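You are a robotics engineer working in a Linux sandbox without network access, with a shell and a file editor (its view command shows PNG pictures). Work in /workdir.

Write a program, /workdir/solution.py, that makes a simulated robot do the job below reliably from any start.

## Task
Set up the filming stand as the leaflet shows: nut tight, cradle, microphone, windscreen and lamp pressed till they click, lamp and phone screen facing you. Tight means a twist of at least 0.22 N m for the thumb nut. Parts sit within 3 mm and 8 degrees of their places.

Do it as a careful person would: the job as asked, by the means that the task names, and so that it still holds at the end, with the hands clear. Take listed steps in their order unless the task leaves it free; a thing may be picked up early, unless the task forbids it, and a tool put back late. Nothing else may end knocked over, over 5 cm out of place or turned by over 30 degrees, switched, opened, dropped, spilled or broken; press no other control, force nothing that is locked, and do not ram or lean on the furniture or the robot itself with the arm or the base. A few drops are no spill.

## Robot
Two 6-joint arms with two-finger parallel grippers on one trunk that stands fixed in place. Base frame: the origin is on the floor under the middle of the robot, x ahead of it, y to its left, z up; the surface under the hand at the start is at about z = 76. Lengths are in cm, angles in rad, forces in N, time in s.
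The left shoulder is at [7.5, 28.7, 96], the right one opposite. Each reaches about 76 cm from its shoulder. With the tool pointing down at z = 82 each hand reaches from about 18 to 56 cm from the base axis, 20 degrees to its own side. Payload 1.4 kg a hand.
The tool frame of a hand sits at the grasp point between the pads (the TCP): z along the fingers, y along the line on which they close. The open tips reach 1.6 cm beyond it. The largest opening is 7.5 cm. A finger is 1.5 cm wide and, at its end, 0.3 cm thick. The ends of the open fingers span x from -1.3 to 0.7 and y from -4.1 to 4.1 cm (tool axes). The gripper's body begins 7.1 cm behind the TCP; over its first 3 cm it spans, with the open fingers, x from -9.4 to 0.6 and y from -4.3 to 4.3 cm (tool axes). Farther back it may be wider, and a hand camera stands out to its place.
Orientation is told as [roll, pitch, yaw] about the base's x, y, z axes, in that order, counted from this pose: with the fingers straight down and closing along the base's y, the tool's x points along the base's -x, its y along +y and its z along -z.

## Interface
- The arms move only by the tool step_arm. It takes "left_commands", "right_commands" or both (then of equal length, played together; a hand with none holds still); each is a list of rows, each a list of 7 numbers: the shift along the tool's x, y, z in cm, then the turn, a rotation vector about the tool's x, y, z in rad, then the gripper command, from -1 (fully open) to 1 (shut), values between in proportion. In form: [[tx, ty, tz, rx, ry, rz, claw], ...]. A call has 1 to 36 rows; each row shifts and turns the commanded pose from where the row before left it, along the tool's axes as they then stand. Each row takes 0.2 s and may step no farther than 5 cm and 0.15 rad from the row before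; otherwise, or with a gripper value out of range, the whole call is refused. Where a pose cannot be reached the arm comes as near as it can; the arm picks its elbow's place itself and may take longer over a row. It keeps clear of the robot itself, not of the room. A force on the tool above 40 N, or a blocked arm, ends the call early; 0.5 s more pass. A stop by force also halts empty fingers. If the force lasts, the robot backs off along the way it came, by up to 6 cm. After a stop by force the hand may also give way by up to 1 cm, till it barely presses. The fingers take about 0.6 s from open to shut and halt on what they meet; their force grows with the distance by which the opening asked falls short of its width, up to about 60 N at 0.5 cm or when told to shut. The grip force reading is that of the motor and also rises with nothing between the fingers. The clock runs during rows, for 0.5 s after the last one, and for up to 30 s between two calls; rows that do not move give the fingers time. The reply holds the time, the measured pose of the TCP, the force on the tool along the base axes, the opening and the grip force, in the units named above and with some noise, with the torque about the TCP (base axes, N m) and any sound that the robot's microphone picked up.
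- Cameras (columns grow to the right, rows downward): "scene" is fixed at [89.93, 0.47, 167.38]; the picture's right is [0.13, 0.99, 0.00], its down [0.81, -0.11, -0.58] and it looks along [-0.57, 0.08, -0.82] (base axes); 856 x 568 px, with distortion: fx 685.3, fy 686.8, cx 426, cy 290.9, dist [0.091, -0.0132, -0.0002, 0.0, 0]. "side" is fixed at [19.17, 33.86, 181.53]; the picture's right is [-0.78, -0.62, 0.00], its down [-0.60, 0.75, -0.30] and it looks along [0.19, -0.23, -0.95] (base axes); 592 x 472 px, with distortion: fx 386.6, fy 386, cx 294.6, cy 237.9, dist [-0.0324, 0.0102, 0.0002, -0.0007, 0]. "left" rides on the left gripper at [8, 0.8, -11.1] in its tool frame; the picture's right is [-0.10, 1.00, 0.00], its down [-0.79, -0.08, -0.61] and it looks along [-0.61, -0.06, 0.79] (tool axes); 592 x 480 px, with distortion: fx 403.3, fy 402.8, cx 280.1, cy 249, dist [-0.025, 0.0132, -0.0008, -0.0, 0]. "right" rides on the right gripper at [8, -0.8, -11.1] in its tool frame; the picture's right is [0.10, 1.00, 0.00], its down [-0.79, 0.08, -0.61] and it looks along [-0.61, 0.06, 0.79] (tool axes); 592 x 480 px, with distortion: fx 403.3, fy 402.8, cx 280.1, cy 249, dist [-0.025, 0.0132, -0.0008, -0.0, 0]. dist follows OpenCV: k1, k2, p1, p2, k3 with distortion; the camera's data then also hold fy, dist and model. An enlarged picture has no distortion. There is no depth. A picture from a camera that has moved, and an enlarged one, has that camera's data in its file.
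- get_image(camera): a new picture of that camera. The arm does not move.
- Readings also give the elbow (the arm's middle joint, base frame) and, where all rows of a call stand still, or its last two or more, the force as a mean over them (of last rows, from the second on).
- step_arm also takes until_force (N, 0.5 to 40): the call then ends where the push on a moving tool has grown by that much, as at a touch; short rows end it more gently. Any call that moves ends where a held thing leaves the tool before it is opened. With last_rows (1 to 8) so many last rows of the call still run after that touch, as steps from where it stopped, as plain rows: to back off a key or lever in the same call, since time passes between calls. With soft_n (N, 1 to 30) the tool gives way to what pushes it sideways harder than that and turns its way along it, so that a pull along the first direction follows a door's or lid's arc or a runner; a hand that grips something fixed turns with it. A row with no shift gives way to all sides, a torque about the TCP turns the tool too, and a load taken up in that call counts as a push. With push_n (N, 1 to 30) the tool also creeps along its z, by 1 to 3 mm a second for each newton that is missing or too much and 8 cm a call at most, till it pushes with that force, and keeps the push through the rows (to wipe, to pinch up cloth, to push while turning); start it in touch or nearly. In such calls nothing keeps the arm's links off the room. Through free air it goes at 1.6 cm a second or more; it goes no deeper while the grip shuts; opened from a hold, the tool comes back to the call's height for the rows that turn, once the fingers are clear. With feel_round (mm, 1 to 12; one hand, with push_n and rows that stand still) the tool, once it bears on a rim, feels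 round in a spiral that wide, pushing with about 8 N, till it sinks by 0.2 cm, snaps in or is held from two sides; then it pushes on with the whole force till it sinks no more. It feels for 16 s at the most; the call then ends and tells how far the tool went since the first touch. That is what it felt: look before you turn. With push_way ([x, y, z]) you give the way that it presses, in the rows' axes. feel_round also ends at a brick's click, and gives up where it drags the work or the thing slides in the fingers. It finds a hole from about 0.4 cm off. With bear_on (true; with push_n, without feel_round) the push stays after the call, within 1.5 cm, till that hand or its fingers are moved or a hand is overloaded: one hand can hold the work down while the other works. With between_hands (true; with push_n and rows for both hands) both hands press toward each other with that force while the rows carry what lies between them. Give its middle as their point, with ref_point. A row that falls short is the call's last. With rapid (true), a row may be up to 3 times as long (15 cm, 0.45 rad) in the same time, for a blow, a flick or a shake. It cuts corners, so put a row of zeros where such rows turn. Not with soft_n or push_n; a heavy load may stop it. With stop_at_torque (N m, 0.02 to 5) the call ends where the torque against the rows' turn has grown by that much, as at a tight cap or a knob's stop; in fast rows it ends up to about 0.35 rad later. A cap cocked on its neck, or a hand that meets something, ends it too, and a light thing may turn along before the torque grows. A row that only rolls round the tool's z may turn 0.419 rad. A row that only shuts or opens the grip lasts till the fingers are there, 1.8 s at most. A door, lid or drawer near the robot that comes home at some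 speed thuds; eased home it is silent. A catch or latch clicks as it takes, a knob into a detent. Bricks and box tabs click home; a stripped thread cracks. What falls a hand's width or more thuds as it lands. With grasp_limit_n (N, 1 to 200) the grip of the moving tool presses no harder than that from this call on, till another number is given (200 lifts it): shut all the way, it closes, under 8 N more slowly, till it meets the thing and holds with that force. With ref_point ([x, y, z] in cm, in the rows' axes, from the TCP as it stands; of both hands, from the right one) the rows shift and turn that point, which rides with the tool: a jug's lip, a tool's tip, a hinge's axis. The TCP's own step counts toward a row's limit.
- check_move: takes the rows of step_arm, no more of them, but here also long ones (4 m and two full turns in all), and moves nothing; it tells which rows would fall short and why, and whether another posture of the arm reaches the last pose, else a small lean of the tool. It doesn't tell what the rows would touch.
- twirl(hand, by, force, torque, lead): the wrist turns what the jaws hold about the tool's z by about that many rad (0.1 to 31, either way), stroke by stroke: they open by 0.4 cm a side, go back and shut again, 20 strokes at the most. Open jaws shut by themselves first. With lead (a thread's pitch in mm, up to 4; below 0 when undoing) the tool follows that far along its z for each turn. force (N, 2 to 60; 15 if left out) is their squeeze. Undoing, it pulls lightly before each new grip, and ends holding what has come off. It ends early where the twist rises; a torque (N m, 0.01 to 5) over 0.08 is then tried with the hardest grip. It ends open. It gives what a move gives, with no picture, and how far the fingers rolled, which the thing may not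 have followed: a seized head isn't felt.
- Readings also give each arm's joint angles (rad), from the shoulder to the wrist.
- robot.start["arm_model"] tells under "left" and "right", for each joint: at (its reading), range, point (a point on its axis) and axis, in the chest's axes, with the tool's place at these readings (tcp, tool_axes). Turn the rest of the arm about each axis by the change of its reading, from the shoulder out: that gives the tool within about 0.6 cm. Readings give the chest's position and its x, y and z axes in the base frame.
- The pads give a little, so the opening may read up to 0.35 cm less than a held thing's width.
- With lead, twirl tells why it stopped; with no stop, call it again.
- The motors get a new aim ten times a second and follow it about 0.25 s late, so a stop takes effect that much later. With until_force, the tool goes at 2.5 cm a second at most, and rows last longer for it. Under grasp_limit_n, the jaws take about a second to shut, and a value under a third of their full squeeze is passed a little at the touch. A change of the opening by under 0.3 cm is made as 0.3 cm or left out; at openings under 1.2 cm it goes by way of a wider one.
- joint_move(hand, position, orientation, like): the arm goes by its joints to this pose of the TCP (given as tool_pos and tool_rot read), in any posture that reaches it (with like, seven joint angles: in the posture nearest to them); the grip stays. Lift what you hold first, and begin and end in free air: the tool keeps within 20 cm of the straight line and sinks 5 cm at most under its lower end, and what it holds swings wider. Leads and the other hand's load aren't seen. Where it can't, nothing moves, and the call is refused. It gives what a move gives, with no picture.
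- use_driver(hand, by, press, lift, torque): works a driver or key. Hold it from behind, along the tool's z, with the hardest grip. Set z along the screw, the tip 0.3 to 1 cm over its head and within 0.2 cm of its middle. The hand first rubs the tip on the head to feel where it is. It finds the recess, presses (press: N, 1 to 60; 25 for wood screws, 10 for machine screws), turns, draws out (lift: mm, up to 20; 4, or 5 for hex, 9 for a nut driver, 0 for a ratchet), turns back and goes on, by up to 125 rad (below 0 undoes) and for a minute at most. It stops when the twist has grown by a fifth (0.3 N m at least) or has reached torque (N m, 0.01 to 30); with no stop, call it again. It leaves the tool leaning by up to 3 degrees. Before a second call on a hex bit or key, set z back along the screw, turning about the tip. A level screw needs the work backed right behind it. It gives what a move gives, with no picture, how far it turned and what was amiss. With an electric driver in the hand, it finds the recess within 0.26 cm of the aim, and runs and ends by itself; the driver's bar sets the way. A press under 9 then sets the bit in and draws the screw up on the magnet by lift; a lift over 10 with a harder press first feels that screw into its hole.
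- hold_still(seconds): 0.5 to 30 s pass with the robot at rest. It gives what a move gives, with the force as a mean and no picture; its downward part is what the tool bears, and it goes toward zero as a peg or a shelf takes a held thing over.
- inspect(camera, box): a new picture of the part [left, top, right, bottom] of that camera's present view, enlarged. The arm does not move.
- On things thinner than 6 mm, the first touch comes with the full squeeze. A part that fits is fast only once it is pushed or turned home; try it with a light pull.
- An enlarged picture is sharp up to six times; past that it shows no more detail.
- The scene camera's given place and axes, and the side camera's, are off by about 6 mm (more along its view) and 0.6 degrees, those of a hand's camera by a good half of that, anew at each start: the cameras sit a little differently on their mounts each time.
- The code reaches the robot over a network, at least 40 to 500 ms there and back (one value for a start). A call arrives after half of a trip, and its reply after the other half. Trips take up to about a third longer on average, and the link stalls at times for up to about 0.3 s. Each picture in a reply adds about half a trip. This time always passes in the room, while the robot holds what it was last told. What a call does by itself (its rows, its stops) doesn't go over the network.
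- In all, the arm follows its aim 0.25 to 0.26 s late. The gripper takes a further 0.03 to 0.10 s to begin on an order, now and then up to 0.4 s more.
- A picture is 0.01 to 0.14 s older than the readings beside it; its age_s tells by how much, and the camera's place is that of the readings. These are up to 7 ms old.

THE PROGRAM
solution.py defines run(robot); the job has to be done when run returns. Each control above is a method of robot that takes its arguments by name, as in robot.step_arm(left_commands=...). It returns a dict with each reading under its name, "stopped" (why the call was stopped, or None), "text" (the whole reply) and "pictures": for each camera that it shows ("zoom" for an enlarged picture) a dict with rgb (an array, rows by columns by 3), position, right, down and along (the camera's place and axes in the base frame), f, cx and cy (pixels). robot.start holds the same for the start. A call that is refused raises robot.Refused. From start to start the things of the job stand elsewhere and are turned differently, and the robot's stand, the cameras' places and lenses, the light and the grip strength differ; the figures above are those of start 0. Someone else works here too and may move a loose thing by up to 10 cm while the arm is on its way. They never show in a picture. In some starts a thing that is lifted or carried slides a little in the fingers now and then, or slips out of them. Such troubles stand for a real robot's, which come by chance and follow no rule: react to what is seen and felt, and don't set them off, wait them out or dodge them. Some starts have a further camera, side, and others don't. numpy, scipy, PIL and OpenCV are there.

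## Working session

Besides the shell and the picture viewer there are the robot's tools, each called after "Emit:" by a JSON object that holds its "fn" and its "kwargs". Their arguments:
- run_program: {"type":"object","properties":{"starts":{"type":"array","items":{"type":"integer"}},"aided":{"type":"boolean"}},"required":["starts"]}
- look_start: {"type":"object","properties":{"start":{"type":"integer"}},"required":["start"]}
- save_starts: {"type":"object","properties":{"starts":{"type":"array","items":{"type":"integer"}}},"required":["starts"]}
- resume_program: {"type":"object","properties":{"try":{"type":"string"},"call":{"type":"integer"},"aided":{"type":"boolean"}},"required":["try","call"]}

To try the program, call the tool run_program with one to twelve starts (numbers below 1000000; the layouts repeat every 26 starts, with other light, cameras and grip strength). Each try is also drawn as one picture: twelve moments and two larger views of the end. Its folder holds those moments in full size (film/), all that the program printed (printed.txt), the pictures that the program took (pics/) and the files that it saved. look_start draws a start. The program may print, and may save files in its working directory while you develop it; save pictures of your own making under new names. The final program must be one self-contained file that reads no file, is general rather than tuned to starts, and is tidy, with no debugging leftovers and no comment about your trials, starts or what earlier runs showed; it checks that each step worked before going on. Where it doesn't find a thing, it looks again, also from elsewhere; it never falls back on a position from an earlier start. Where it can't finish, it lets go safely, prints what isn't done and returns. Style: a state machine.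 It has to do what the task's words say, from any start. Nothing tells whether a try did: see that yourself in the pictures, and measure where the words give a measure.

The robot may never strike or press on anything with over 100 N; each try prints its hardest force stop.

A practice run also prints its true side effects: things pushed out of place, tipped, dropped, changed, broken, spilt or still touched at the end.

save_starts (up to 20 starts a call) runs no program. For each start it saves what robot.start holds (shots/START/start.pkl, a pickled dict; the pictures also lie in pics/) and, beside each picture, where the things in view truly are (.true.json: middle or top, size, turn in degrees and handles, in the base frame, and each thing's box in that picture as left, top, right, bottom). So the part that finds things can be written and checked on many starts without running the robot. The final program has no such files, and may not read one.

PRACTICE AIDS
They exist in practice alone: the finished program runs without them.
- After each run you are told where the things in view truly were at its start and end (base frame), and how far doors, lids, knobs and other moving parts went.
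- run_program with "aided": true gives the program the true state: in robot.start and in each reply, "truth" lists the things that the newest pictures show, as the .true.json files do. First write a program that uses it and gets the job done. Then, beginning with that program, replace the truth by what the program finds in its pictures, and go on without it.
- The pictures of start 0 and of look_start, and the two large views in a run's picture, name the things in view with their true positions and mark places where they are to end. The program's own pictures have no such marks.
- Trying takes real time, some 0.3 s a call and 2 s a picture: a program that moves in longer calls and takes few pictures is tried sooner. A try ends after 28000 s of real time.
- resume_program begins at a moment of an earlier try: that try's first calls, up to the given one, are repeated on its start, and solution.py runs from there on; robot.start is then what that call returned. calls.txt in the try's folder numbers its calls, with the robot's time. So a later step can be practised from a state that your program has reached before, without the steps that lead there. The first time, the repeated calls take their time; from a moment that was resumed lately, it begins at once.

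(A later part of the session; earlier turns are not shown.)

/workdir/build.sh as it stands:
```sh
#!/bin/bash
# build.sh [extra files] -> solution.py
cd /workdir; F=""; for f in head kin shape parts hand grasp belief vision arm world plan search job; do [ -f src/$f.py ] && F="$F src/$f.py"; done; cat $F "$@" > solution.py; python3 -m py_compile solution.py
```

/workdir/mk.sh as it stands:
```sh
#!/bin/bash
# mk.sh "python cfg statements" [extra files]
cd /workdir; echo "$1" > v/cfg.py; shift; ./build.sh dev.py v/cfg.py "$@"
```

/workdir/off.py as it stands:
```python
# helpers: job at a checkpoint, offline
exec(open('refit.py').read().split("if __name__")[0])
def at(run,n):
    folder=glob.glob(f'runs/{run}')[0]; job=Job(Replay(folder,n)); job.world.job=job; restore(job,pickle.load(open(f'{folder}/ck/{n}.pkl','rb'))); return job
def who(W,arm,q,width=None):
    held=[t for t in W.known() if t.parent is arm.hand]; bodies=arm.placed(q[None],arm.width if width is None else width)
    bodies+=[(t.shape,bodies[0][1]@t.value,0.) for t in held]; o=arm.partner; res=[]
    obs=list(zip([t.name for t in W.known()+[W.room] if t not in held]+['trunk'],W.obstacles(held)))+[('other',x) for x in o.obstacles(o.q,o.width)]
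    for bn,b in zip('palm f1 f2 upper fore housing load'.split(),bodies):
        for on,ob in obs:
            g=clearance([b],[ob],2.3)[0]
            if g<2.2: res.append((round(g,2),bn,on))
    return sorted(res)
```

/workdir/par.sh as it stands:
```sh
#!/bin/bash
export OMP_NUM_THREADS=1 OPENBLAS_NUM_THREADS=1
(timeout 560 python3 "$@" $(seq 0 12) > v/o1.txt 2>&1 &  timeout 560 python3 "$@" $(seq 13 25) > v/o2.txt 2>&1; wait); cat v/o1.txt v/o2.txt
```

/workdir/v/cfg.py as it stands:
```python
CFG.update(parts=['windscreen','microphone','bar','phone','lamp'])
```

```bash
cd /workdir && ./build.sh && cat t19.py && ./par.sh t19.py
```

```text
exec(open('off.py').read())
for s in map(int,sys.argv[1:]):
    r=Replay(f'shots/{s}',s); job=Job(r); W=job.world; W.job=job; pictures=r.start['pictures']; P=true_poses(s)
    W.take=lambda name,*a: View(pictures[name], W.lenses[name].camera)
    W.find_board([W.take(name) for name in W.fixed + list(HANDS)]); CFG['overlays']=False; dump=lambda *a:0; out=lambda *a:0; t0=time.time()
    F=Search(W,[W.things[n] for n in LOOSE]).run()
    print(s,{n[:3]:(round(float(F[W.things[n]][0][0]),2),round(float(length(apply(inv(W.board.T)@W.things[n].T,W.things[n].shape.middle)-apply(inv(P['board'])@P[n],W.things[n].shape.middle))),1),int(np.degrees(np.arccos(min(1,abs(W.things[n].T[2,2]) if n!='cradle' else abs(W.things[n].T[2,0])))))) for n in LOOSE},'%.0fs'%(time.time()-t0),flush=True)
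for a in W.arms.values(): print([round(float(a.chain.margin(a.joints_for(tool_pose([x,y*a.sign,z],h*a.sign,l)))),2) for x,y,z,h,l in LOOKOUTS])
0 {'win': (0.6, 0.2, 0), 'nut': (0.8, 0.0, 0), 'rem': (0.64, 0.1, 0), 'cra': (0.74, 0.1, 0), 'mic': (0.73, 0.1, 89)} 6s
1 {'win': (0.7, 0.1, 0), 'nut': (0.78, 0.0, 0), 'rem': (0.63, 0.1, 0), 'cra': (0.71, 0.0, 0), 'mic': (0.67, 0.1, 89)} 6s
2 {'win': (0.58, 0.1, 0), 'nut': (0.83, 0.0, 0), 'rem': (0.75, 0.1, 0), 'cra': (0.71, 0.9, 0), 'mic': (0.56, 0.1, 89)} 5s
3 {'win': (0.66, 0.1, 0), 'nut': (0.6, 0.0, 0), 'rem': (0.73, 0.1, 0), 'cra': (0.66, 0.1, 0), 'mic': (0.6, 0.0, 89)} 7s
4 {'win': (0.73, 0.1, 0), 'nut': (0.77, 0.1, 0), 'rem': (0.75, 0.1, 0), 'cra': (0.66, 0.1, 0), 'mic': (0.62, 0.1, 89)} 8s
5 {'win': (0.51, 0.4, 0), 'nut': (0.72, 0.0, 0), 'rem': (0.0, 6.0, 0), 'cra': (0.66, 0.0, 0), 'mic': (0.62, 0.1, 89)} 11s
6 {'win': (0.64, 0.1, 0), 'nut': (0.68, 0.1, 0), 'rem': (0.76, 0.1, 0), 'cra': (0.76, 0.1, 0), 'mic': (0.57, 0.1, 89)} 7s
7 {'win': (0.68, 0.0, 0), 'nut': (0.84, 0.0, 0), 'rem': (0.72, 0.0, 0), 'cra': (0.68, 1.0, 0), 'mic': (0.66, 0.1, 89)} 8s
8 {'win': (0.58, 0.4, 0), 'nut': (0.78, 0.1, 0), 'rem': (0.7, 0.1, 0), 'cra': (0.55, 0.1, 1), 'mic': (0.58, 0.1, 89)} 23s
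9 {'win': (0.69, 0.1, 0), 'nut': (0.78, 0.0, 0), 'rem': (0.65, 0.1, 0), 'cra': (0.63, 0.1, 0), 'mic': (0.62, 0.1, 89)} 6s
10 {'win': (0.69, 0.1, 0), 'nut': (0.76, 0.1, 0), 'rem': (0.61, 0.1, 0), 'cra': (0.6, 0.0, 1), 'mic': (0.63, 0.1, 89)} 23s
11 {'win': (0.64, 0.1, 0), 'nut': (0.74, 0.0, 0), 'rem': (0.68, 0.1, 0), 'cra': (0.57, 0.0, 0), 'mic': (0.62, 0.1, 89)} 13s
12 {'win': (0.73, 0.1, 0), 'nut': (0.79, 0.0, 0), 'rem': (0.63, 0.0, 0), 'cra': (0.68, 0.0, 0), 'mic': (0.57, 0.1, 89)} 7s
[0.17, 0.25, 0.17]
[0.15, 0.23, 0.16]
13 {'win': (0.7, 0.1, 0), 'nut': (0.86, 0.0, 0), 'rem': (0.71, 0.1, 0), 'cra': (0.74, 0.0, 0), 'mic': (0.7, 0.0, 89)} 6s
14 {'win': (0.73, 0.1, 0), 'nut': (0.85, 0.0, 0), 'rem': (0.67, 0.1, 0), 'cra': (0.7, 0.0, 0), 'mic': (0.59, 0.1, 89)} 6s
15 {'win': (0.69, 0.0, 0), 'nut': (0.82, 0.0, 0), 'rem': (0.63, 0.1, 0), 'cra': (0.58, 0.1, 0), 'mic': (0.55, 0.1, 89)} 6s
16 {'win': (0.64, 0.0, 0), 'nut': (0.75, 0.0, 0), 'rem': (0.7, 0.1, 0), 'cra': (0.64, 0.4, 28), 'mic': (0.62, 0.1, 89)} 15s
17 {'win': (0.72, 0.1, 0), 'nut': (0.71, 0.0, 0), 'rem': (0.58, 0.3, 1), 'cra': (0.57, 0.0, 0), 'mic': (0.62, 0.1, 89)} 20s
18 {'win': (0.63, 0.0, 0), 'nut': (0.77, 0.0, 0), 'rem': (0.64, 0.1, 0), 'cra': (0.7, 0.0, 0), 'mic': (0.69, 0.1, 89)} 6s
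19 {'win': (0.64, 0.1, 0), 'nut': (0.74, 0.1, 0), 'rem': (0.69, 0.1, 0), 'cra': (0.68, 0.9, 0), 'mic': (0.63, 0.1, 87)} 17s
20 {'win': (0.74, 0.0, 0), 'nut': (0.84, 0.0, 0), 'rem': (0.8, 0.1, 0), 'cra': (0.67, 0.9, 0), 'mic': (0.63, 0.1, 89)} 8s
21 {'win': (0.71, 0.1, 0), 'nut': (0.85, 0.0, 0), 'rem': (0.7, 0.0, 0), 'cra': (0.71, 1.0, 0), 'mic': (0.62, 0.1, 88)} 14s
22 {'win': (0.64, 0.0, 0), 'nut': (0.71, 0.0, 0), 'rem': (0.77, 0.1, 0), 'cra': (0.72, 0.1, 0), 'mic': (0.65, 0.2, 89)} 15s
23 {'win': (0.66, 0.2, 0), 'nut': (0.74, 0.1, 0), 'rem': (0.66, 0.2, 2), 'cra': (0.65, 0.9, 0), 'mic': (0.57, 0.2, 89)} 12s
24 {'win': (0.57, 0.1, 0), 'nut': (0.82, 0.0, 0), 'rem': (0.73, 0.1, 0), 'cra': (0.57, 0.0, 1), 'mic': (0.63, 0.1, 89)} 13s
25 {'win': (0.66, 0.2, 3), 'nut': (0.76, 0.0, 0), 'rem': (0.7, 0.1, 0), 'cra': (0.57, 0.1, 0), 'mic': (0.66, 0.1, 89)} 9s
[0.12, 0.19, 0.11]
[0.2, 0.29, 0.21]
```

```bash
cd /workdir && ./mk.sh pass && cp -r src src_bak10 && df -h . | tail -1 && du -sh runs
```

```text
/dev/vda        252G   11G   71G  13% /
8.8G	runs
```

Emit:
{"fn": "run_program", "kwargs": {"starts": [52,53,55,56,57,58,59,60,62,63]}}

```text
start 52: the program ran to its end; ended at 1068 s after 515 calls; force stops 0; side effects: none; picture: runs/035_start52/film.png
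truly, at the start (base frame, cm): shutter remote middle [50.0, -29.2, 77.5], turned 6.0 degrees; cross bar middle [30.0, 9.0, 78.4], turned -90.0 degrees; pink phone middle [49.5, -22.0, 84.2], turned 0.0 degrees; thumb nut middle [55.0, -9.8, 77.6], turned 160.0 degrees; phone cradle middle [46.8, -7.5, 77.7], turned 170.0 degrees; microphone middle [42.3, 27.5, 77.9], turned 114.0 degrees; foam windscreen middle [32.3, 38.5, 78.9], turned -63.0 degrees; small ring lamp middle [49.0, 40.0, 87.6], turned -90.0 degrees; filming stand work board middle [42.0, 10.0, 78.0], turned -90.0 degrees; filming stand foot middle [47.0, 10.0, 82.6], turned -90.0 degrees
truly, at the end (base frame, cm): shutter remote middle [44.2, 10.0, 78.9], turned -90.0 degrees; cross bar middle [49.8, 8.0, 83.4], turned -91.0 degrees; pink phone middle [49.5, -3.5, 91.8], turned -93.0 degrees; thumb nut middle [49.8, 10.0, 84.6], turned 167.0 degrees; phone cradle middle [49.6, -3.5, 85.1], turned 88.0 degrees; microphone middle [50.0, 20.5, 86.6], turned -180.0 degrees; foam windscreen middle [50.0, 20.5, 90.0], turned -36.0 degrees; small ring lamp middle [49.8, 10.0, 95.7], turned -89.0 degrees; dragon t-shirt middle [40.4, -65.4, 80.1], its own corners (two of the hem, then the upper outer ends) [[26.9, -61.0, 76.2], [40.5, -63.6, 76.1], [31.9, -73.0, 76.3], [33.5, -57.6, 76.1]], the middle of its top edge [54.4, -66.3, 76.9], 13% lying open; filming stand work board middle [42.0, 10.0, 78.0], turned -90.0 degrees; filming stand foot middle [47.0, 10.0, 82.6], turned -90.0 degrees
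The stand is set up.

start 53: the program ran to its end; ended at 1183 s after 529 calls; force stops 0; side effects: none; picture: runs/035_start53/film.png
truly, at the start (base frame, cm): shutter remote middle [38.5, -27.2, 77.5], turned -168.0 degrees; cross bar middle [30.0, 4.0, 78.4], turned -90.0 degrees; pink phone middle [49.5, -27.0, 84.2], turned 0.0 degrees; thumb nut middle [44.1, -19.3, 77.6], turned 135.0 degrees; phone cradle middle [30.4, -26.4, 77.7], turned -86.0 degrees; microphone middle [45.0, 27.9, 77.9], turned 15.0 degrees; foam windscreen middle [31.0, 31.3, 78.9], turned -55.0 degrees; small ring lamp middle [49.0, 35.0, 87.6], turned -90.0 degrees; filming stand work board middle [42.0, 5.0, 78.0], turned -90.0 degrees; filming stand foot middle [47.0, 5.0, 82.6], turned -90.0 degrees
truly, at the end (base frame, cm): shutter remote middle [44.2, 5.0, 78.9], turned -91.0 degrees; cross bar middle [49.8, 2.9, 83.4], turned -91.0 degrees; pink phone middle [49.5, -8.5, 91.8], turned -92.0 degrees; thumb nut middle [49.8, 5.0, 84.6], turned -172.0 degrees; phone cradle middle [49.6, -8.6, 85.0], turned 88.0 degrees; microphone middle [50.0, 15.4, 86.6], turned -25.0 degrees; foam windscreen middle [50.0, 15.4, 90.0], turned -107.0 degrees; small ring lamp middle [49.8, 5.0, 95.7], turned -90.0 degrees
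cradle: it lies the other way round
microphone: it does not show where it was
The stand is set up.

start 55: the program ran to its end; ended at 1181 s after 566 calls; force stops 0; side effects: none; picture: runs/035_start55/film.png
truly, at the start (base frame, cm): shutter remote middle [33.2, -37.8, 77.5], turned 22.0 degrees; cross bar middle [30.0, -1.0, 78.4], turned -90.0 degrees; pink phone middle [49.5, -32.0, 84.2], turned 0.0 degrees; thumb nut middle [57.0, -9.1, 77.6], turned -57.0 degrees; phone cradle middle [42.3, -41.0, 77.7], turned 93.0 degrees; microphone middle [45.3, 19.4, 77.9], turned 104.0 degrees; foam windscreen middle [31.2, 29.3, 78.9], turned -19.0 degrees; small ring lamp middle [49.0, 30.0, 87.6], turned -90.0 degrees; filming stand work board middle [42.0, 0.0, 78.0], turned -90.0 degrees; filming stand foot middle [47.0, 0.0, 82.6], turned -90.0 degrees
truly, at the end (base frame, cm): shutter remote middle [44.2, 0.0, 78.9], turned -89.0 degrees; cross bar middle [49.7, -2.0, 83.4], turned -92.0 degrees; pink phone middle [49.2, -13.5, 91.8], turned -92.0 degrees; thumb nut middle [49.8, 0.0, 84.6], turned -93.0 degrees; phone cradle middle [49.3, -13.5, 85.0], turned 89.0 degrees; microphone middle [50.2, 10.5, 86.6], turned -91.0 degrees; foam windscreen middle [50.2, 10.5, 90.0], turned -98.0 degrees; small ring lamp middle [49.8, 0.0, 95.7], turned -89.0 degrees
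nut: stopped in row 8 (right hand): the held thing left the tool; the commanded pose is now the measured one
phone: the fingers are held up
The stand is set up.

start 56: the program ran to its end; ended at 1949 s after 832 calls; force stops 0; side effects: none; picture: runs/035_start56/film.png
truly, at the start (base frame, cm): shutter remote middle [45.5, -23.2, 77.5], turned -74.0 degrees; cross bar middle [35.0, 9.0, 78.4], turned -90.0 degrees; pink phone middle [54.5, -22.0, 84.2], turned 0.0 degrees; thumb nut middle [34.9, -16.1, 77.6], turned -174.0 degrees; phone cradle middle [53.9, -15.4, 77.7], turned 62.0 degrees; microphone middle [42.2, 32.5, 77.9], turned 3.0 degrees; foam windscreen middle [38.6, 39.5, 78.9], turned 104.0 degrees; small ring lamp middle [54.0, 40.0, 87.6], turned -90.0 degrees; filming stand work board middle [47.0, 10.0, 78.0], turned -90.0 degrees; filming stand foot middle [52.0, 10.0, 82.6], turned -90.0 degrees
truly, at the end (base frame, cm): shutter remote middle [49.2, 10.0, 78.9], turned -91.0 degrees; cross bar middle [54.8, 7.9, 83.4], turned -92.0 degrees; pink phone middle [54.4, -3.6, 91.9], turned -94.0 degrees; thumb nut middle [54.8, 10.0, 84.6], turned -150.0 degrees; phone cradle middle [54.4, -3.5, 85.1], turned 86.0 degrees; microphone middle [55.2, 20.4, 86.6], turned 18.0 degrees; foam windscreen middle [55.2, 20.4, 90.0], turned 25.0 degrees; small ring lamp middle [54.8, 10.0, 95.7], turned -90.0 degrees; dragon t-shirt middle [45.4, -65.4, 80.1], its own corners (two of the hem, then the upper outer ends) [[31.9, -61.0, 76.2], [45.5, -63.6, 76.1], [36.9, -73.0, 76.3], [38.5, -57.6, 76.1]], the middle of its top edge [59.4, -66.3, 76.9], 13% lying open
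remote: it does not go into its place
remote: it does not go into its place
remote: it does not go into its place
microphone: no hold takes it to its place
microphone: no hold takes it to its place
microphone: no hold takes it to its place
microphone: the fingers are held up
The stand is set up.

start 57: the program ran to its end; ended at 931 s after 460 calls; force stops 0; side effects: none; picture: runs/035_start57/film.png
truly, at the start (base frame, cm): shutter remote middle [45.3, -23.3, 77.5], turned 42.0 degrees; cross bar middle [25.0, 14.0, 78.4], turned -90.0 degrees; pink phone middle [44.5, -17.0, 84.2], turned 0.0 degrees; thumb nut middle [22.9, -19.4, 77.6], turned -106.0 degrees; phone cradle middle [39.8, -9.1, 77.7], turned 60.0 degrees; microphone middle [37.5, 31.6, 77.9], turned 27.0 degrees; foam windscreen middle [33.1, 40.3, 78.9], turned 150.0 degrees; small ring lamp middle [44.0, 45.0, 87.6], turned -90.0 degrees; filming stand work board middle [37.0, 15.0, 78.0], turned -90.0 degrees; filming stand foot middle [42.0, 15.0, 82.6], turned -90.0 degrees; leaflet middle [67.0, 15.0, 89.3], turned -90.0 degrees
truly, at the end (base frame, cm): shutter remote middle [39.2, 15.0, 78.9], turned -90.0 degrees; cross bar middle [44.8, 13.0, 83.4], turned -92.0 degrees; pink phone middle [44.4, 1.5, 91.9], turned -91.0 degrees; thumb nut middle [44.8, 15.0, 84.6], turned -36.0 degrees; phone cradle middle [44.5, 1.5, 85.1], turned 89.0 degrees; microphone middle [45.1, 25.5, 86.6], turned 160.0 degrees; foam windscreen middle [45.1, 25.5, 90.0], turned 154.0 degrees; small ring lamp middle [44.8, 15.0, 95.7], turned -90.0 degrees; dragon t-shirt middle [35.4, -60.4, 80.1], its own corners (two of the hem, then the upper outer ends) [[21.9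, -56.0, 76.2], [35.5, -58.6, 76.1], [26.9, -68.0, 76.3], [28.5, -52.6, 76.1]], the middle of its top edge [49.4, -61.3, 76.9], 13% lying open; filming stand work board middle [37.0, 15.0, 78.0], turned -90.0 degrees; filming stand foot middle [42.0, 15.0, 82.6], turned -90.0 degrees
The stand is set up.

start 58: the program ran to its end; ended at 1312 s after 536 calls; force stops 0; side effects: none; picture: runs/035_start58/film.png
truly, at the start (base frame, cm): shutter remote middle [31.2, -36.6, 77.5], turned -76.0 degrees; cross bar middle [30.0, -6.0, 78.4], turned -90.0 degrees; pink phone middle [49.5, -37.0, 84.2], turned 0.0 degrees; thumb nut middle [29.8, -25.1, 77.6], turned 100.0 degrees; phone cradle middle [53.0, -23.5, 77.7], turned 84.0 degrees; microphone middle [43.9, 11.9, 77.9], turned 79.0 degrees; foam windscreen middle [27.7, 21.7, 78.9], turned -177.0 degrees; small ring lamp middle [49.0, 25.0, 87.6], turned -90.0 degrees; filming stand work board middle [42.0, -5.0, 78.0], turned -90.0 degrees; filming stand foot middle [47.0, -5.0, 82.6], turned -90.0 degrees
truly, at the end (base frame, cm): shutter remote middle [44.1, -5.0, 78.9], turned -92.0 degrees; cross bar middle [49.7, -7.1, 83.4], turned -89.0 degrees; pink phone middle [49.8, -18.5, 91.9], turned -90.0 degrees; thumb nut middle [49.7, -5.1, 84.6], turned 31.0 degrees; phone cradle middle [49.8, -18.6, 85.1], turned 91.0 degrees; microphone middle [49.5, 5.4, 86.6], turned -107.0 degrees; foam windscreen middle [49.5, 5.4, 90.0], turned -100.0 degrees; small ring lamp middle [49.7, -5.1, 95.7], turned -90.0 degrees; filming stand work board middle [42.0, -5.0, 78.0], turned -90.0 degrees
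cradle: it did not click
The stand is set up.

start 59: the program ran to its end; ended at 1243 s after 553 calls; force stops 0; side effects: none; picture: runs/035_start59/film.png
truly, at the start (base frame, cm): shutter remote middle [44.6, -29.0, 77.5], turned -147.0 degrees; cross bar middle [35.0, 4.0, 78.4], turned -90.0 degrees; pink phone middle [54.5, -27.0, 84.2], turned 0.0 degrees; thumb nut middle [37.6, -16.4, 77.6], turned 39.0 degrees; phone cradle middle [47.0, -18.3, 77.7], turned -99.0 degrees; microphone middle [39.3, 26.2, 77.9], turned -80.0 degrees; foam windscreen middle [40.4, 31.9, 78.9], turned -109.0 degrees; small ring lamp middle [54.0, 35.0, 87.6], turned -90.0 degrees; filming stand work board middle [47.0, 5.0, 78.0], turned -90.0 degrees; filming stand foot middle [52.0, 5.0, 82.6], turned -90.0 degrees
truly, at the end (base frame, cm): shutter remote middle [49.1, 5.0, 78.9], turned -90.0 degrees; cross bar middle [54.7, 3.0, 83.4], turned -91.0 degrees; pink phone middle [54.4, -8.6, 91.8], turned -93.0 degrees; thumb nut middle [54.8, 5.0, 84.6], turned 36.0 degrees; phone cradle middle [54.5, -8.5, 85.0], turned 87.0 degrees; microphone middle [55.0, 15.5, 86.6], turned -125.0 degrees; foam windscreen middle [55.0, 15.5, 90.0], turned -68.0 degrees; small ring lamp middle [54.8, 5.0, 95.7], turned -89.0 degrees
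cradle: it lies the other way round
The stand is set up.

start 60: the program ran to its end; ended at 857 s after 435 calls; force stops 0; side effects: none; picture: runs/035_start60/film.png
truly, at the start (base frame, cm): shutter remote middle [34.1, -20.3, 77.5], turned 178.0 degrees; cross bar middle [30.0, 14.0, 78.4], turned -90.0 degrees; pink phone middle [49.5, -17.0, 84.2], turned 0.0 degrees; thumb nut middle [57.5, -7.2, 77.6], turned 165.0 degrees; phone cradle middle [38.7, -12.3, 77.7], turned -173.0 degrees; microphone middle [43.5, 36.9, 77.9], turned -97.0 degrees; foam windscreen middle [27.7, 45.4, 78.9], turned -96.0 degrees; small ring lamp middle [49.0, 45.0, 87.6], turned -90.0 degrees; filming stand work board middle [42.0, 15.0, 78.0], turned -90.0 degrees; filming stand foot middle [47.0, 15.0, 82.6], turned -90.0 degrees
truly, at the end (base frame, cm): shutter remote middle [44.2, 15.0, 78.9], turned -90.0 degrees; cross bar middle [49.8, 13.0, 83.4], turned -91.0 degrees; pink phone middle [49.6, 1.4, 91.9], turned -91.0 degrees; thumb nut middle [49.8, 15.0, 84.6], turned -171.0 degrees; phone cradle middle [49.6, 1.5, 85.1], turned -91.0 degrees; microphone middle [50.0, 25.5, 86.5], turned -166.0 degrees; foam windscreen middle [50.0, 25.5, 90.0], turned -168.0 degrees; small ring lamp middle [49.8, 15.0, 95.7], turned -90.0 degrees; dragon t-shirt middle [40.4, -60.4, 80.1], its own corners (two of the hem, then the upper outer ends) [[26.9, -56.0, 76.2], [40.5, -58.6, 76.1], [31.9, -68.0, 76.3], [33.5, -52.6, 76.1]], the middle of its top edge [54.4, -61.3, 76.9], 13% lying open; filming stand work board middle [42.0, 15.0, 78.0], turned -90.0 degrees; filming stand foot middle [47.0, 15.0, 82.6], turned -90.0 degrees
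The stand is set up.

start 62: the program ran to its end; ended at 1348 s after 672 calls; force stops 0; side effects: none; picture: runs/035_start62/film.png
truly, at the start (base frame, cm): shutter remote middle [50.3, -37.6, 77.5], turned -171.0 degrees; cross bar middle [40.0, -1.0, 78.4], turned -90.0 degrees; pink phone middle [59.5, -32.0, 84.2], turned 0.0 degrees; thumb nut middle [40.6, -22.4, 77.6], turned -38.0 degrees; phone cradle middle [53.7, -24.9, 77.7], turned 103.0 degrees; microphone middle [42.1, 19.6, 77.9], turned -175.0 degrees; foam windscreen middle [45.4, 32.3, 78.9], turned 119.0 degrees; small ring lamp middle [59.0, 30.0, 87.6], turned -90.0 degrees; filming stand work board middle [52.0, 0.0, 78.0], turned -90.0 degrees; filming stand foot middle [57.0, 0.0, 82.6], turned -90.0 degrees; dragon t-shirt middle [50.4, -75.4, 80.1], its own corners (two of the hem, then the upper outer ends) [[36.9, -71.0, 76.2], [50.5, -73.6, 76.1], [41.9, -83.0, 76.3], [43.5, -67.6, 76.1]], the middle of its top edge [64.4, -76.3, 76.9], 13% lying open
truly, at the end (base frame, cm): shutter remote middle [54.2, 0.0, 78.9], turned -90.0 degrees; cross bar middle [59.7, -2.0, 83.4], turned -91.0 degrees; pink phone middle [59.6, -13.6, 91.8], turned -91.0 degrees; thumb nut middle [59.8, 0.0, 84.6], turned -74.0 degrees; phone cradle middle [59.6, -13.5, 85.0], turned 89.0 degrees; microphone middle [59.9, 10.5, 86.6], turned -164.0 degrees; foam windscreen middle [59.9, 10.5, 90.0], turned 130.0 degrees; small ring lamp middle [59.8, 0.0, 95.7], turned -89.0 degrees
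nut: stopped in row 18 (left hand): the held thing left the tool; the commanded pose is now the measured one
The stand is set up.

start 63: the program ran to its end; ended at 1061 s after 515 calls; force stops 0; side effects: none; picture: runs/035_start63/film.png
truly, at the start (base frame, cm): shutter remote middle [41.2, -30.4, 77.5], turned 116.0 degrees; cross bar middle [40.0, 4.0, 78.4], turned -90.0 degrees; pink phone middle [59.5, -27.0, 84.2], turned 0.0 degrees; thumb nut middle [42.9, -13.7, 77.6], turned -57.0 degrees; phone cradle middle [35.1, -16.1, 77.7], turned 103.0 degrees; microphone middle [50.5, 28.9, 77.9], turned -86.0 degrees; foam windscreen middle [37.7, 33.6, 78.9], turned 109.0 degrees; small ring lamp middle [59.0, 35.0, 87.6], turned -90.0 degrees; dragon t-shirt middle [50.5, -70.4, 80.1], its own corners (two of the hem, then the upper outer ends) [[36.9, -66.0, 76.2], [50.5, -68.6, 76.1], [41.9, -78.0, 76.3], [43.5, -62.6, 76.1]], the middle of its top edge [64.4, -71.3, 76.9], 13% lying open
truly, at the end (base frame, cm): shutter remote middle [54.2, 5.0, 78.9], turned -90.0 degrees; cross bar middle [59.8, 3.0, 83.4], turned -91.0 degrees; pink phone middle [59.5, -8.5, 91.8], turned -91.0 degrees; thumb nut middle [59.8, 5.0, 84.6], turned -52.0 degrees; phone cradle middle [59.6, -8.5, 85.0], turned 90.0 degrees; microphone middle [60.0, 15.5, 86.6], turned 164.0 degrees; foam windscreen middle [60.0, 15.5, 90.0], turned 43.0 degrees; small ring lamp middle [59.8, 5.0, 95.7], turned -88.0 degrees
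The stand is set up.
```

```bash
cd /workdir && cat lg.sh && for s in 52 53 55 56 57 58 59 60 62 63; do echo "--- $s"; grep -n "SETBACK\|end clock" runs/035_start$s/log.txt | cut -c1-150; grep -B3 "nut release" runs/035_start$s/log.txt | head -2 | cut -c1-120;  grep -c "snap" runs/035_start$s/log.txt; done
```

```text
#!/bin/bash
# lg.sh run [from] [to] : compact log
f=$(ls -d /workdir/runs/$1*/ | head -1)log.txt
sed 's/ sd \[.*//; s/\[\([a-z]*:[0-9.]* *\)*\] //; s/  */ /g; s/\[ /[/g' $f | sed -n "${2:-1},${3:-999}p" | cut -c1-${W:-200}
--- 52
359:== 515 end clock 1065 real 2105 cpu 210 mem 415
    259 push rows 2 F [-2.1  1.6  0.6] M [-0.12 -0.01  0.39] w 3.3 off [ 0.1 -0.   0.1]
    260 push rows 2 F [-0.6 -1.3 -1.4] M [-0.04  0.    0.43] w 3.28 off [ 0.1 -0.   0.1]
4
--- 53
156:  !! SETBACK it lies the other way round
233:  !! SETBACK it does not show where it was
369:== 529 end clock 1180 real 2320 cpu 220 mem 502
    238 push rows 2 F [ 3.8 -2.   0.1] M [-0.12  0.08  0.43] w 3.32 off [-0.2 -0.1 -0. ]
    239 push rows 2 F [ 0.6  0.3 -2.9] M [-0.13  0.05  0.44] w 3.32 off [-0.2 -0.1 -0. ]
4
--- 55
84:  !! SETBACK stopped in row 8 (right hand): the held thing left the tool; the commanded pose is now the measured one
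300:  !! SETBACK the fingers are held up
380:== 566 end clock 1178 real 2385 cpu 232 mem 524
    272 push rows 2 F [-4.1  1.8  0.8] M [ 0.02 -0.25  0.37] w 3.28 off [ 0.   0.1 -0. ]
    273 push rows 2 F [-5.1  3.3  0.9] M [-0.05 -0.14  0.51] w 3.28 off [ 0.   0.1 -0. ]
4
--- 56
59:  !! SETBACK it does not go into its place
107:  !! SETBACK it does not go into its place
155:  !! SETBACK it does not go into its place
376:  !! SETBACK no hold takes it to its place
386:  !! SETBACK no hold takes it to its place
396:  !! SETBACK no hold takes it to its place
411:  !! SETBACK the fingers are held up
568:== 832 end clock 1943 real 3845 cpu 320 mem 555
    515 push rows 2 F [-3.8  1.1  0.3] M [0.03 0.03 0.38] w 3.32 off [-0.5  0.   0.1]
    516 push rows 2 F [-3.3  1.2  0.6] M [0.07 0.02 0.4 ] w 3.3 off [-0.5  0.   0.1]
4
--- 57
332:== 460 end clock 928 real 1932 cpu 182 mem 365
    202 push rows 2 F [ 0.1 -1.3 -1.7] M [ 0.03 -0.22  0.39] w 3.28 off [-0.  -0.1 -0.1]
    203 push rows 2 F [ 0.7 -0.1 -1.6] M [-0.11 -0.07  0.51] w 3.28 off [-0.  -0.1 -0.1]
4
--- 58
191:  !! SETBACK it did not click
362:== 536 end clock 1307 real 2643 cpu 200 mem 365
    234 push rows 2 F [-2.4 -1.  -0.2] M [-0.08  0.    0.37] w 3.32 off [-0.1  0.1 -0.1]
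    235 push rows 2 F [-2.3 -2.1 -0.7] M [ 0.13 -0.03  0.48] w 3.32 off [-0.1  0.1 -0.1]
4
--- 59
190:  !! SETBACK it lies the other way round
390:== 553 end clock 1238 real 2576 cpu 202 mem 372
    279 push rows 2 F [-0.2  0.2 -1.1] M [-0.05  0.08  0.37] w 3.27 off [-0.1 -0.  -0.2]
    280 push rows 2 F [-1.5  1.5 -0.1] M [-0.08  0.03  0.43] w 3.27 off [-0.1 -0.  -0.2]
4
--- 60
286:== 435 end clock 853 real 1838 cpu 148 mem 359
    211 push rows 2 F [-3.3 -0.1 -5.8] M [ 0.15 -0.25  0.38] w 3.32 off [ 0.   0.1 -0.1]
    212 push rows 2 F [ 0.5 -0.4 -3. ] M [ 0.02 -0.22  0.48] w 3.32 off [ 0.   0.1 -0.1]
4
--- 62
167:  !! SETBACK stopped in row 18 (left hand): the held thing left the tool; the commanded pose is now the measured one
456:== 672 end clock 1344 real 2764 cpu 261 mem 362
    312 push rows 2 F [ 0.5 -1.3  2.2] M [-0.02  0.08  0.4 ] w 3.29 off [-0.2 -0.  -0.1]
    313 push rows 2 F [0.  0.6 0.9] M [-0.01  0.08  0.38] w 3.29 off [-0.2 -0.  -0.1]
4
--- 63
348:== 515 end clock 1058 real 2206 cpu 189 mem 363
    257 push rows 2 F [-2.7  1.7  0.9] M [-0.05 -0.04  0.41] w 3.32 off [ 0.3  0.1 -0.1]
    258 push rows 2 F [ 1.  -1.8 -0.5] M [-0.1   0.22  0.36] w 3.32 off [ 0.3  0.1 -0.1]
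4
```

View /workdir/runs/035_start56/film.png

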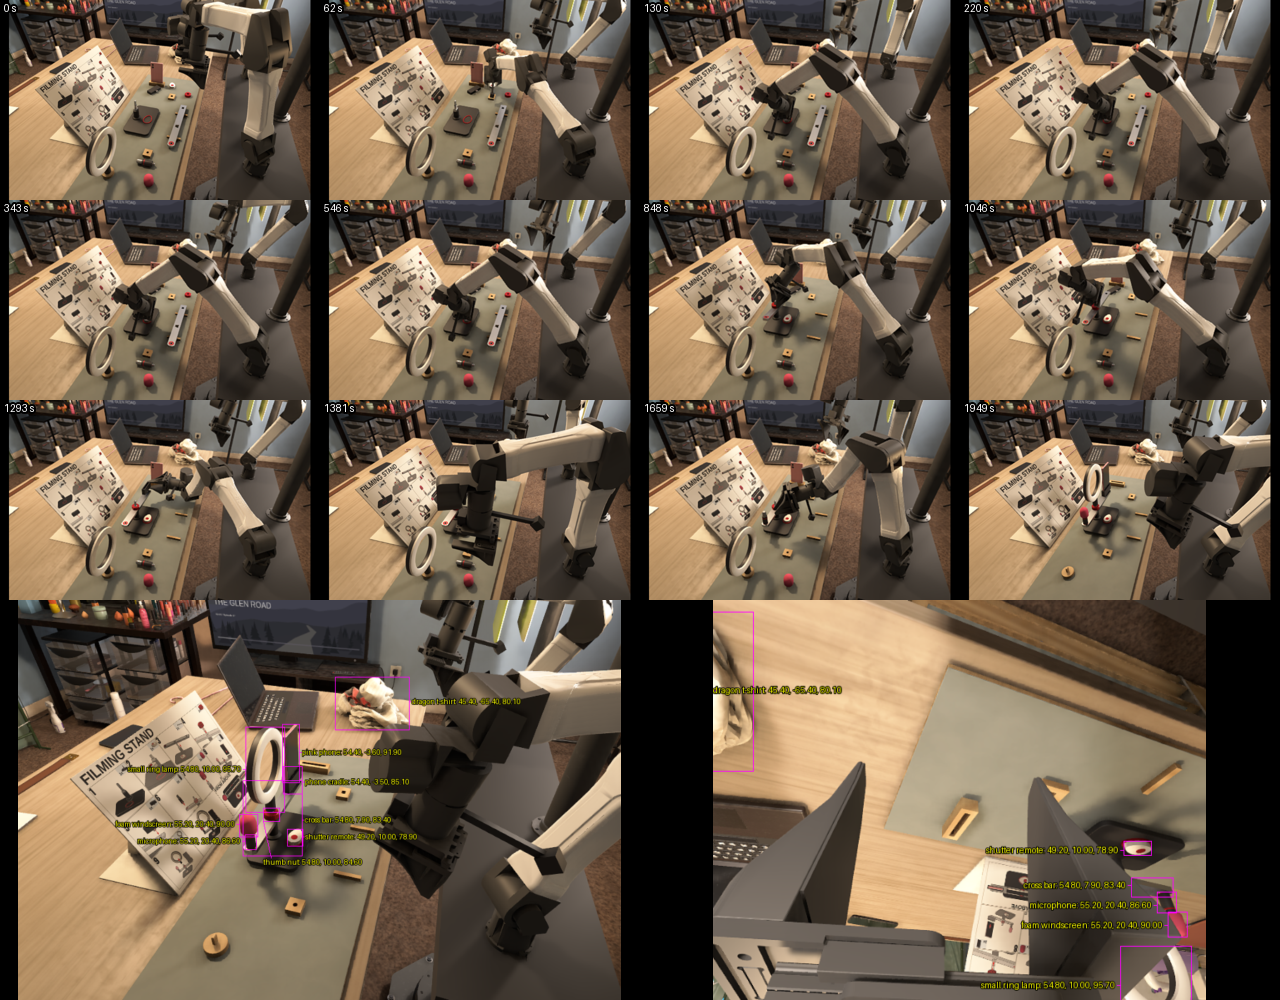

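```bash
cd /workdir && W=170 ./lg.sh 035_start56 1 62; echo ...; W=170 ./lg.sh 035_start56 155 200
```

```text
== 0 remote survey clock 0 real 1 cpu 1 mem 92
 closer microphone [(0.45, [42.0, 33.0, 78.0]), (0.23, [40.0, 32.0, 78.0]), (0.22, [40.0, 31.0, 78.0]), (0.22, [40.0, 33.0, 78.0])] -> 0.72
 find win 0.76 [38.4 38.9 78.9] up[-0. -0. 1.] nut 0.84 [33.8 -16.7 77.7] up[-0. -0. 1.] rem 0.76 [44.4 -24. 77.5] up[-0. -0. 1.] cra 0.72 [52.9 -16.3 77.7] up[-1. -0. -0
== 9 remote plan clock 18 real 87 cpu 22 mem 415
 route L3.3[0. 1.4 2.2] [44.1 -22.7 79.1] h-76 l44 > [48.6 10.6 80.5] h-91 l44 cost 3.1
== 9 remote pick clock 18 real 88 cpu 23 mem 415
 14 see remote 0.82 v110 togrip [-8.7 5.6 -57. ]mm [-0.3 0.6 0.1]
 15 settle True in 1 err [-0.3 -1.2 -0.4] 0.4deg margin 0.33
 16 see remote 0.69 v136 togrip [0.5 -0.2 -22.8]mm [0.2 0.7 0.1]
 18 settle True in 2 err [-0.3 -0.1 -0.4] 0.2deg margin 0.22
 19 see remote 0.62 v161 togrip [1.3 0. 0.5]mm [-0.1 0.4 0.2]
 19 settle True in 0 err [-0.1 0.6 -1.2] 0.5deg margin 0.22
 20 grip left 0.0 20 -> 3.22 16.0
 23 see remote 0.73 v161 inhand 
== 23 remote plan clock 68 real 138 cpu 27 mem 415
 route L3.3[-0. 1.6 1.6] [43.8 -22.7 80.6] h-75 l43 > [49.1 10.4 79.6] h-91 l42 cost 3.2
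== 23 remote seat clock 68 real 138 cpu 27 mem 415
 26 see remote 0.70 v161 inhand [-0.2 -0.4 0.1]mm [1.2 -0.3 0.9] toseat [-2.8 -3.4 33. ]mm [1.2 0. 0.7]
 28 settle True in 2 err [-0.3 0.3 -0.6] 0.3deg margin 0.57
 31 see remote 0.80 v161 inhand [0.1 0.1 -0.2]mm [-0.1 0. 0.2] toseat [-0.3 0.1 6.2]mm [-0.1 0.3 0.2]
 31 settle True in 0 err [-0.3 0.1 -0.3] 0.4deg margin 0.57
 32 push rows 3 F [0.3 0.6 3.6] M [0.03 -0.05 -0.01] w 3.22 off [-0.2 -1.6 4.3]
 33 push rows 20 F [-3.8 0.9 2. ] M [-0.03 -0.07 0.08] w 3.22 off [-0.1 -1.1 4.2]
 34 push rows 20 F [0.6 0.3 4.4] M [0. -0.07 0.04] w 3.22 off [0.3 -0.8 4.1]
 35 push rows 2 F [2.1 -0.2 -0.7] M [0.01 -0.01 -0.04] w 3.22 off [1.2 0.6 5.1]
 38 see remote 0.78 v161 inhand [0.1 -0.3 -0.1]mm [-0.1 0. -0. ] toseat [1.3 0.5 4.9]mm [-0.1 -0.1 -0.2]
 44 settle True in 3 err [0.3 -0.1 -1.3] 0.5deg margin 0.56
 47 see remote 0.79 v161 inhand [0. 0. -0.1]mm [-0. -0. -0.] toseat [0.3 0.5 5.2]mm [-0.2 0.4 0.1]
 49 settle True in 2 err [-0.3 0.4 -1.3] 0.6deg margin 0.56
 50 push rows 2 F [0. 1.8 4.7] M [0.01 -0.07 -0.03] w 3.22 off [1.4 -1.9 4. ]
 51 push rows 20 F [-0.1 2. 3. ] M [-0.02 -0.03 0.01] w 3.22 off [1.1 -1.4 3.9]
 52 push rows 20 F [-2.4 1. 6.2] M [-0.04 -0.1 0.03] w 3.22 off [1.1 -1.5 3.4]
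 53 push rows 2 F [1.6 -0.3 0.2] M [0.05 0.01 0. ] w 3.22 off [2.4 -0. 4.6]
 56 see remote 0.79 v161 inhand [0. -0.3 -0. ]mm [-0.1 -0. -0.1] toseat [2.2 -0.3 4.9]mm [-0.2 -0.3 -0.1]
 59 settle False in 3 err [-0.5 0.5 -1.8] 0.4deg margin 0.56
 62 see remote 0.79 v161 inhand [0.1 -0.1 -0.1]mm [0.1 0.1 0.1] toseat [-0.7 0.2 5. ]mm [-0.1 0.4 -0. ]
 64 settle False in 2 err [-0.7 0.2 -1.5] 0.4deg margin 0.56
 65 push rows 2 F [-1. 0.9 3.8] M [0.04 -0.05 0.05] w 3.22 off [-1.8 -1.8 4.3]
 66 push rows 20 F [-2. 0.8 4.1] M [0.01 -0.1 0.03] w 3.22 off [-1.6 -1.7 4. ]
 67 push rows 20 F [-1.7 1.2 5.7] M [-0.03 -0.15 0.02] w 3.22 off [-1.5 -1. 3.8]
 68 push rows 2 F [1.6 0. 1.5] M [0.06 -0.01 -0.01] w 3.22 off [-0. 0.8 4.8]
 71 see remote 0.78 v161 inhand [-0.1 -0.2 0. ]mm [0. -0. 0.] toseat [-0.2 0.3 5. ]mm [-0.4 0.3 0. ]
 73 settle True in 2 err [-0.1 0.1 -1.7] 0.5deg margin 0.56
 76 see remote 0.79 v161 inhand [0. 0.1 -0. ]mm [0. -0. -0.] toseat [-0.1 0.2 5. ]mm [-0.4 0.3 -0. ]
 76 settle True in 0 err [-0.1 0.2 -1.5] 0.5deg margin 0.56
 77 push rows 2 F [0.5 1.8 3.6] M [0.03 -0.09 0.02] w 3.22 off [-1.2 -2. 4.2]
 78 push rows 34 F [2.7 1.5 2.6] M [-0.06 -0.06 -0.02] w 3.22 off [-0.7 0.3 4.3]
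 79 push rows 34 F [1.6 0.3 4.9] M [0.08 -0.01 0.01] w 3.22 off [-1.6 1.5 4.1]
 80 push rows 2 F [-2.7 -0.3 0.8] M [0.02 -0.01 0. ] w 3.22 off [-1.6 0.2 4.5]
 83 see remote 0.74 v161 inhand [0.1 0.4 -0. ]mm [0.1 0. -0.1] toseat [-0.4 2.6 4.9]mm [0.1 0.4 0.2]
 86 settle False in 3 err [0.2 0.4 -1.3] 0.6deg margin 0.56
 89 see remote 0.78 v161 inhand [-0. -0.1 -0. ]mm [0.1 0. 0.1] toseat [-0.2 0.1 5.3]mm [-0.5 0.5 -0.1]
 89 settle True in 0 err [-0.2 0.1 -1.2] 0.7deg margin 0.56
 90 push rows 2 F [-2. 0.7 0.9] M [0.04 -0.03 -0.02] w 3.22 off [-0.7 -0.2 4.2]
 91 push rows 34 F [2.3 1.6 3.1] M [-0.06 0.09 -0.05] w 3.22 off [-2.4 -0.1 4.1]
 92 push rows 34 F [1.7 0. 3.2] M [-0.02 0.07 -0.04] w 3.22 off [-2.2 0.2 3.5]
 93 push rows 2 F [2.8 -0.3 -0.1] M [0.07 0.01 -0.01] w 3.22 off [-1. 1.3 4.4]
 96 see remote 0.77 v161 inhand [-0. -0.3 -0. ]mm [0.4 0. -0. ] toseat [-1.8 -0.2 4.4]mm [0.3 0.6 -0.3]
 !! SETBACK it does not go into its place
== 96 remote recover clock 221 real 604 cpu 42 mem 415
 97 grip left 0.0 20 -> 3.22 16.5
 100 see remote 0.77 v161 inhand [0.1 0.1 0. ]mm [0. 0. 0.] toseat [-1.8 -0.2 4.4]mm [0.4 0.6 -0.2]
...
 !! SETBACK it does not go into its place
== 258 remote recover clock 547 real 1481 cpu 76 mem 415
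 259 grip left 0.0 20 -> 3.22 16.5
 261 see remote 0.78 v161 inhand [-0.1 -0.1 0. ]mm [0.2 0.1 0.1] toseat [-2.3 -0.1 4.8]mm [0.6 0.5 -0.1]
== 261 remote plan clock 552 real 1497 cpu 77 mem 415
 route L3.3[0. 1.8 1.5] [48.8 10.5 80.1] h-93 l46 > [41.7 -4.2 78.3] h-32 l46 cost 7.6
== 261 remote set_down clock 552 real 1498 cpu 78 mem 415
 265 see remote 0.66 v161 inhand [-0. 0.1 0. ]mm [-0.4 0.2 0. ]
 266 settle True in 1 err [-1.2 -0.1 -0.2] 0.2deg margin 1.02
 267 push rows 3 F [-1.5 1.1 2.5] M [0.04 0. 0.02] w 3.22 off [1.1 -1.3 0.9]
 270 see remote 0.76 v161 togrip [-21.1 0.9 -62.8]mm [1. -1.1 0.1]
== 270 remote plan clock 577 real 1544 cpu 81 mem 415
 route L3.3[0. 0.8 2.4] [42.6 -4.9 79.1] h-33 l12 > [48.9 9.5 80.4] h-92 l12 cost 2.1
== 270 remote pick clock 577 real 1546 cpu 82 mem 415
 274 see remote 0.85 v161 togrip [-5. -2.3 -66.6]mm [-0. -0.4 -0.1]
 276 settle False in 2 err [-1.8 2.7 -0.9] 0.9deg margin 0.41
 277 see remote 0.80 v161 togrip [3.5 0.9 -17.8]mm [-0.2 0.8 -0.3]
 279 settle False in 2 err [-3.2 4.2 -4. ] 1.4deg margin 0.41
 280 see remote 0.72 v161 togrip [5.3 1.2 2.5]mm [-0.2 1.3 -0.4]
 283 settle False in 3 err [2.8 -2.7 3.3] 1.2deg margin 0.41
 284 grip left 0.0 20 -> 3.22 16.3
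 287 see remote 0.76 v161 inhand 
== 287 remote plan clock 611 real 1590 cpu 88 mem 415
 route L3.3[-0. 0.4 2.6] [43.1 -4.9 82.7] h-29 l13 > [48.9 9.1 80.7] h-90 l14 cost 1.0
== 287 remote seat clock 611 real 1590 cpu 88 mem 415
 290 see remote 0.74 v161 inhand [0.2 -0.6 -0.5]mm [-0.3 -0.6 0.2] toseat [-2.5 -0.9 41.7]mm [-0.1 0.2 0.2]
 293 settle True in 3 err [0.3 0.1 -0.6] 0.3deg margin 0.54
 296 see remote 0.87 v161 inhand [-0.1 0.5 0.4]mm [0.5 -0.1 -0.3] toseat [-0.1 0.5 6.5]mm [0.4 -0.4 -0.1]
 296 settle True in 0 err [-0. 0.5 -0. ] 0.6deg margin 0.54
 297 push rows 3 F [-1.5 1.5 1.7] M [0. -0.02 -0.01] w 3.22 off [0.2 0.1 2.2]
 300 see remote 0.82 v161 inhand [-0.1 0.2 0.3]mm [-0. 0.7 0.2] toseat [0.6 0.1 3.2]mm [0. 0.4 0.1]
== 300 remote release clock 633 real 1640 cpu 92 mem 415
 304 see remote 0.85 v161 toseat [-0.4 0.3 0.7]mm [0.5 -0. -0.8]
== 304 bar plan clock 640 real 1651 cpu 93 mem 415
 route L3.0[-0. 0.6 0.8] [34.7 10.7 78.5] h-92 l44 > [54.5 9.1 83.5] h-92 l44 cost 2.0
== 304 bar pick clock 640 real 1652 cpu 94 mem 415
 308 see bar 0.81 vinf togrip [-14.4 0.7 -82.2]mm [-2.1 0.4 2.3]
 310 settle False in 2 err [1.8 -1.5 1.3] 0.5deg margin 0.55
 311 see bar 0.82 vinf togrip [-1.2 3.3 -38.2]mm [0.6 -0.2 -1. ]
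 313 settle True in 2 err [-0.6 -0.5 -0.5] 0.5deg margin 0.57
 314 see bar 0.67 vinf togrip [0.1 -0.1 0.5]mm [0.9 -0.4 -1. ]
 314 settle True in 0 err [-0.1 -0.3 -0.4] 1.4deg margin 0.57
 315 grip left 0.0 60 -> 2.97 54.3
 316 push rows 3 F [-1. 0.9 1.8] M [0.07 -0.12 0.01] w 2.97 off [-198.9 10.1 -49.7]
 319 see bar 0.78 vinf inhand 
== 319 bar plan clock 671 real 1698 cpu 98 mem 415
```

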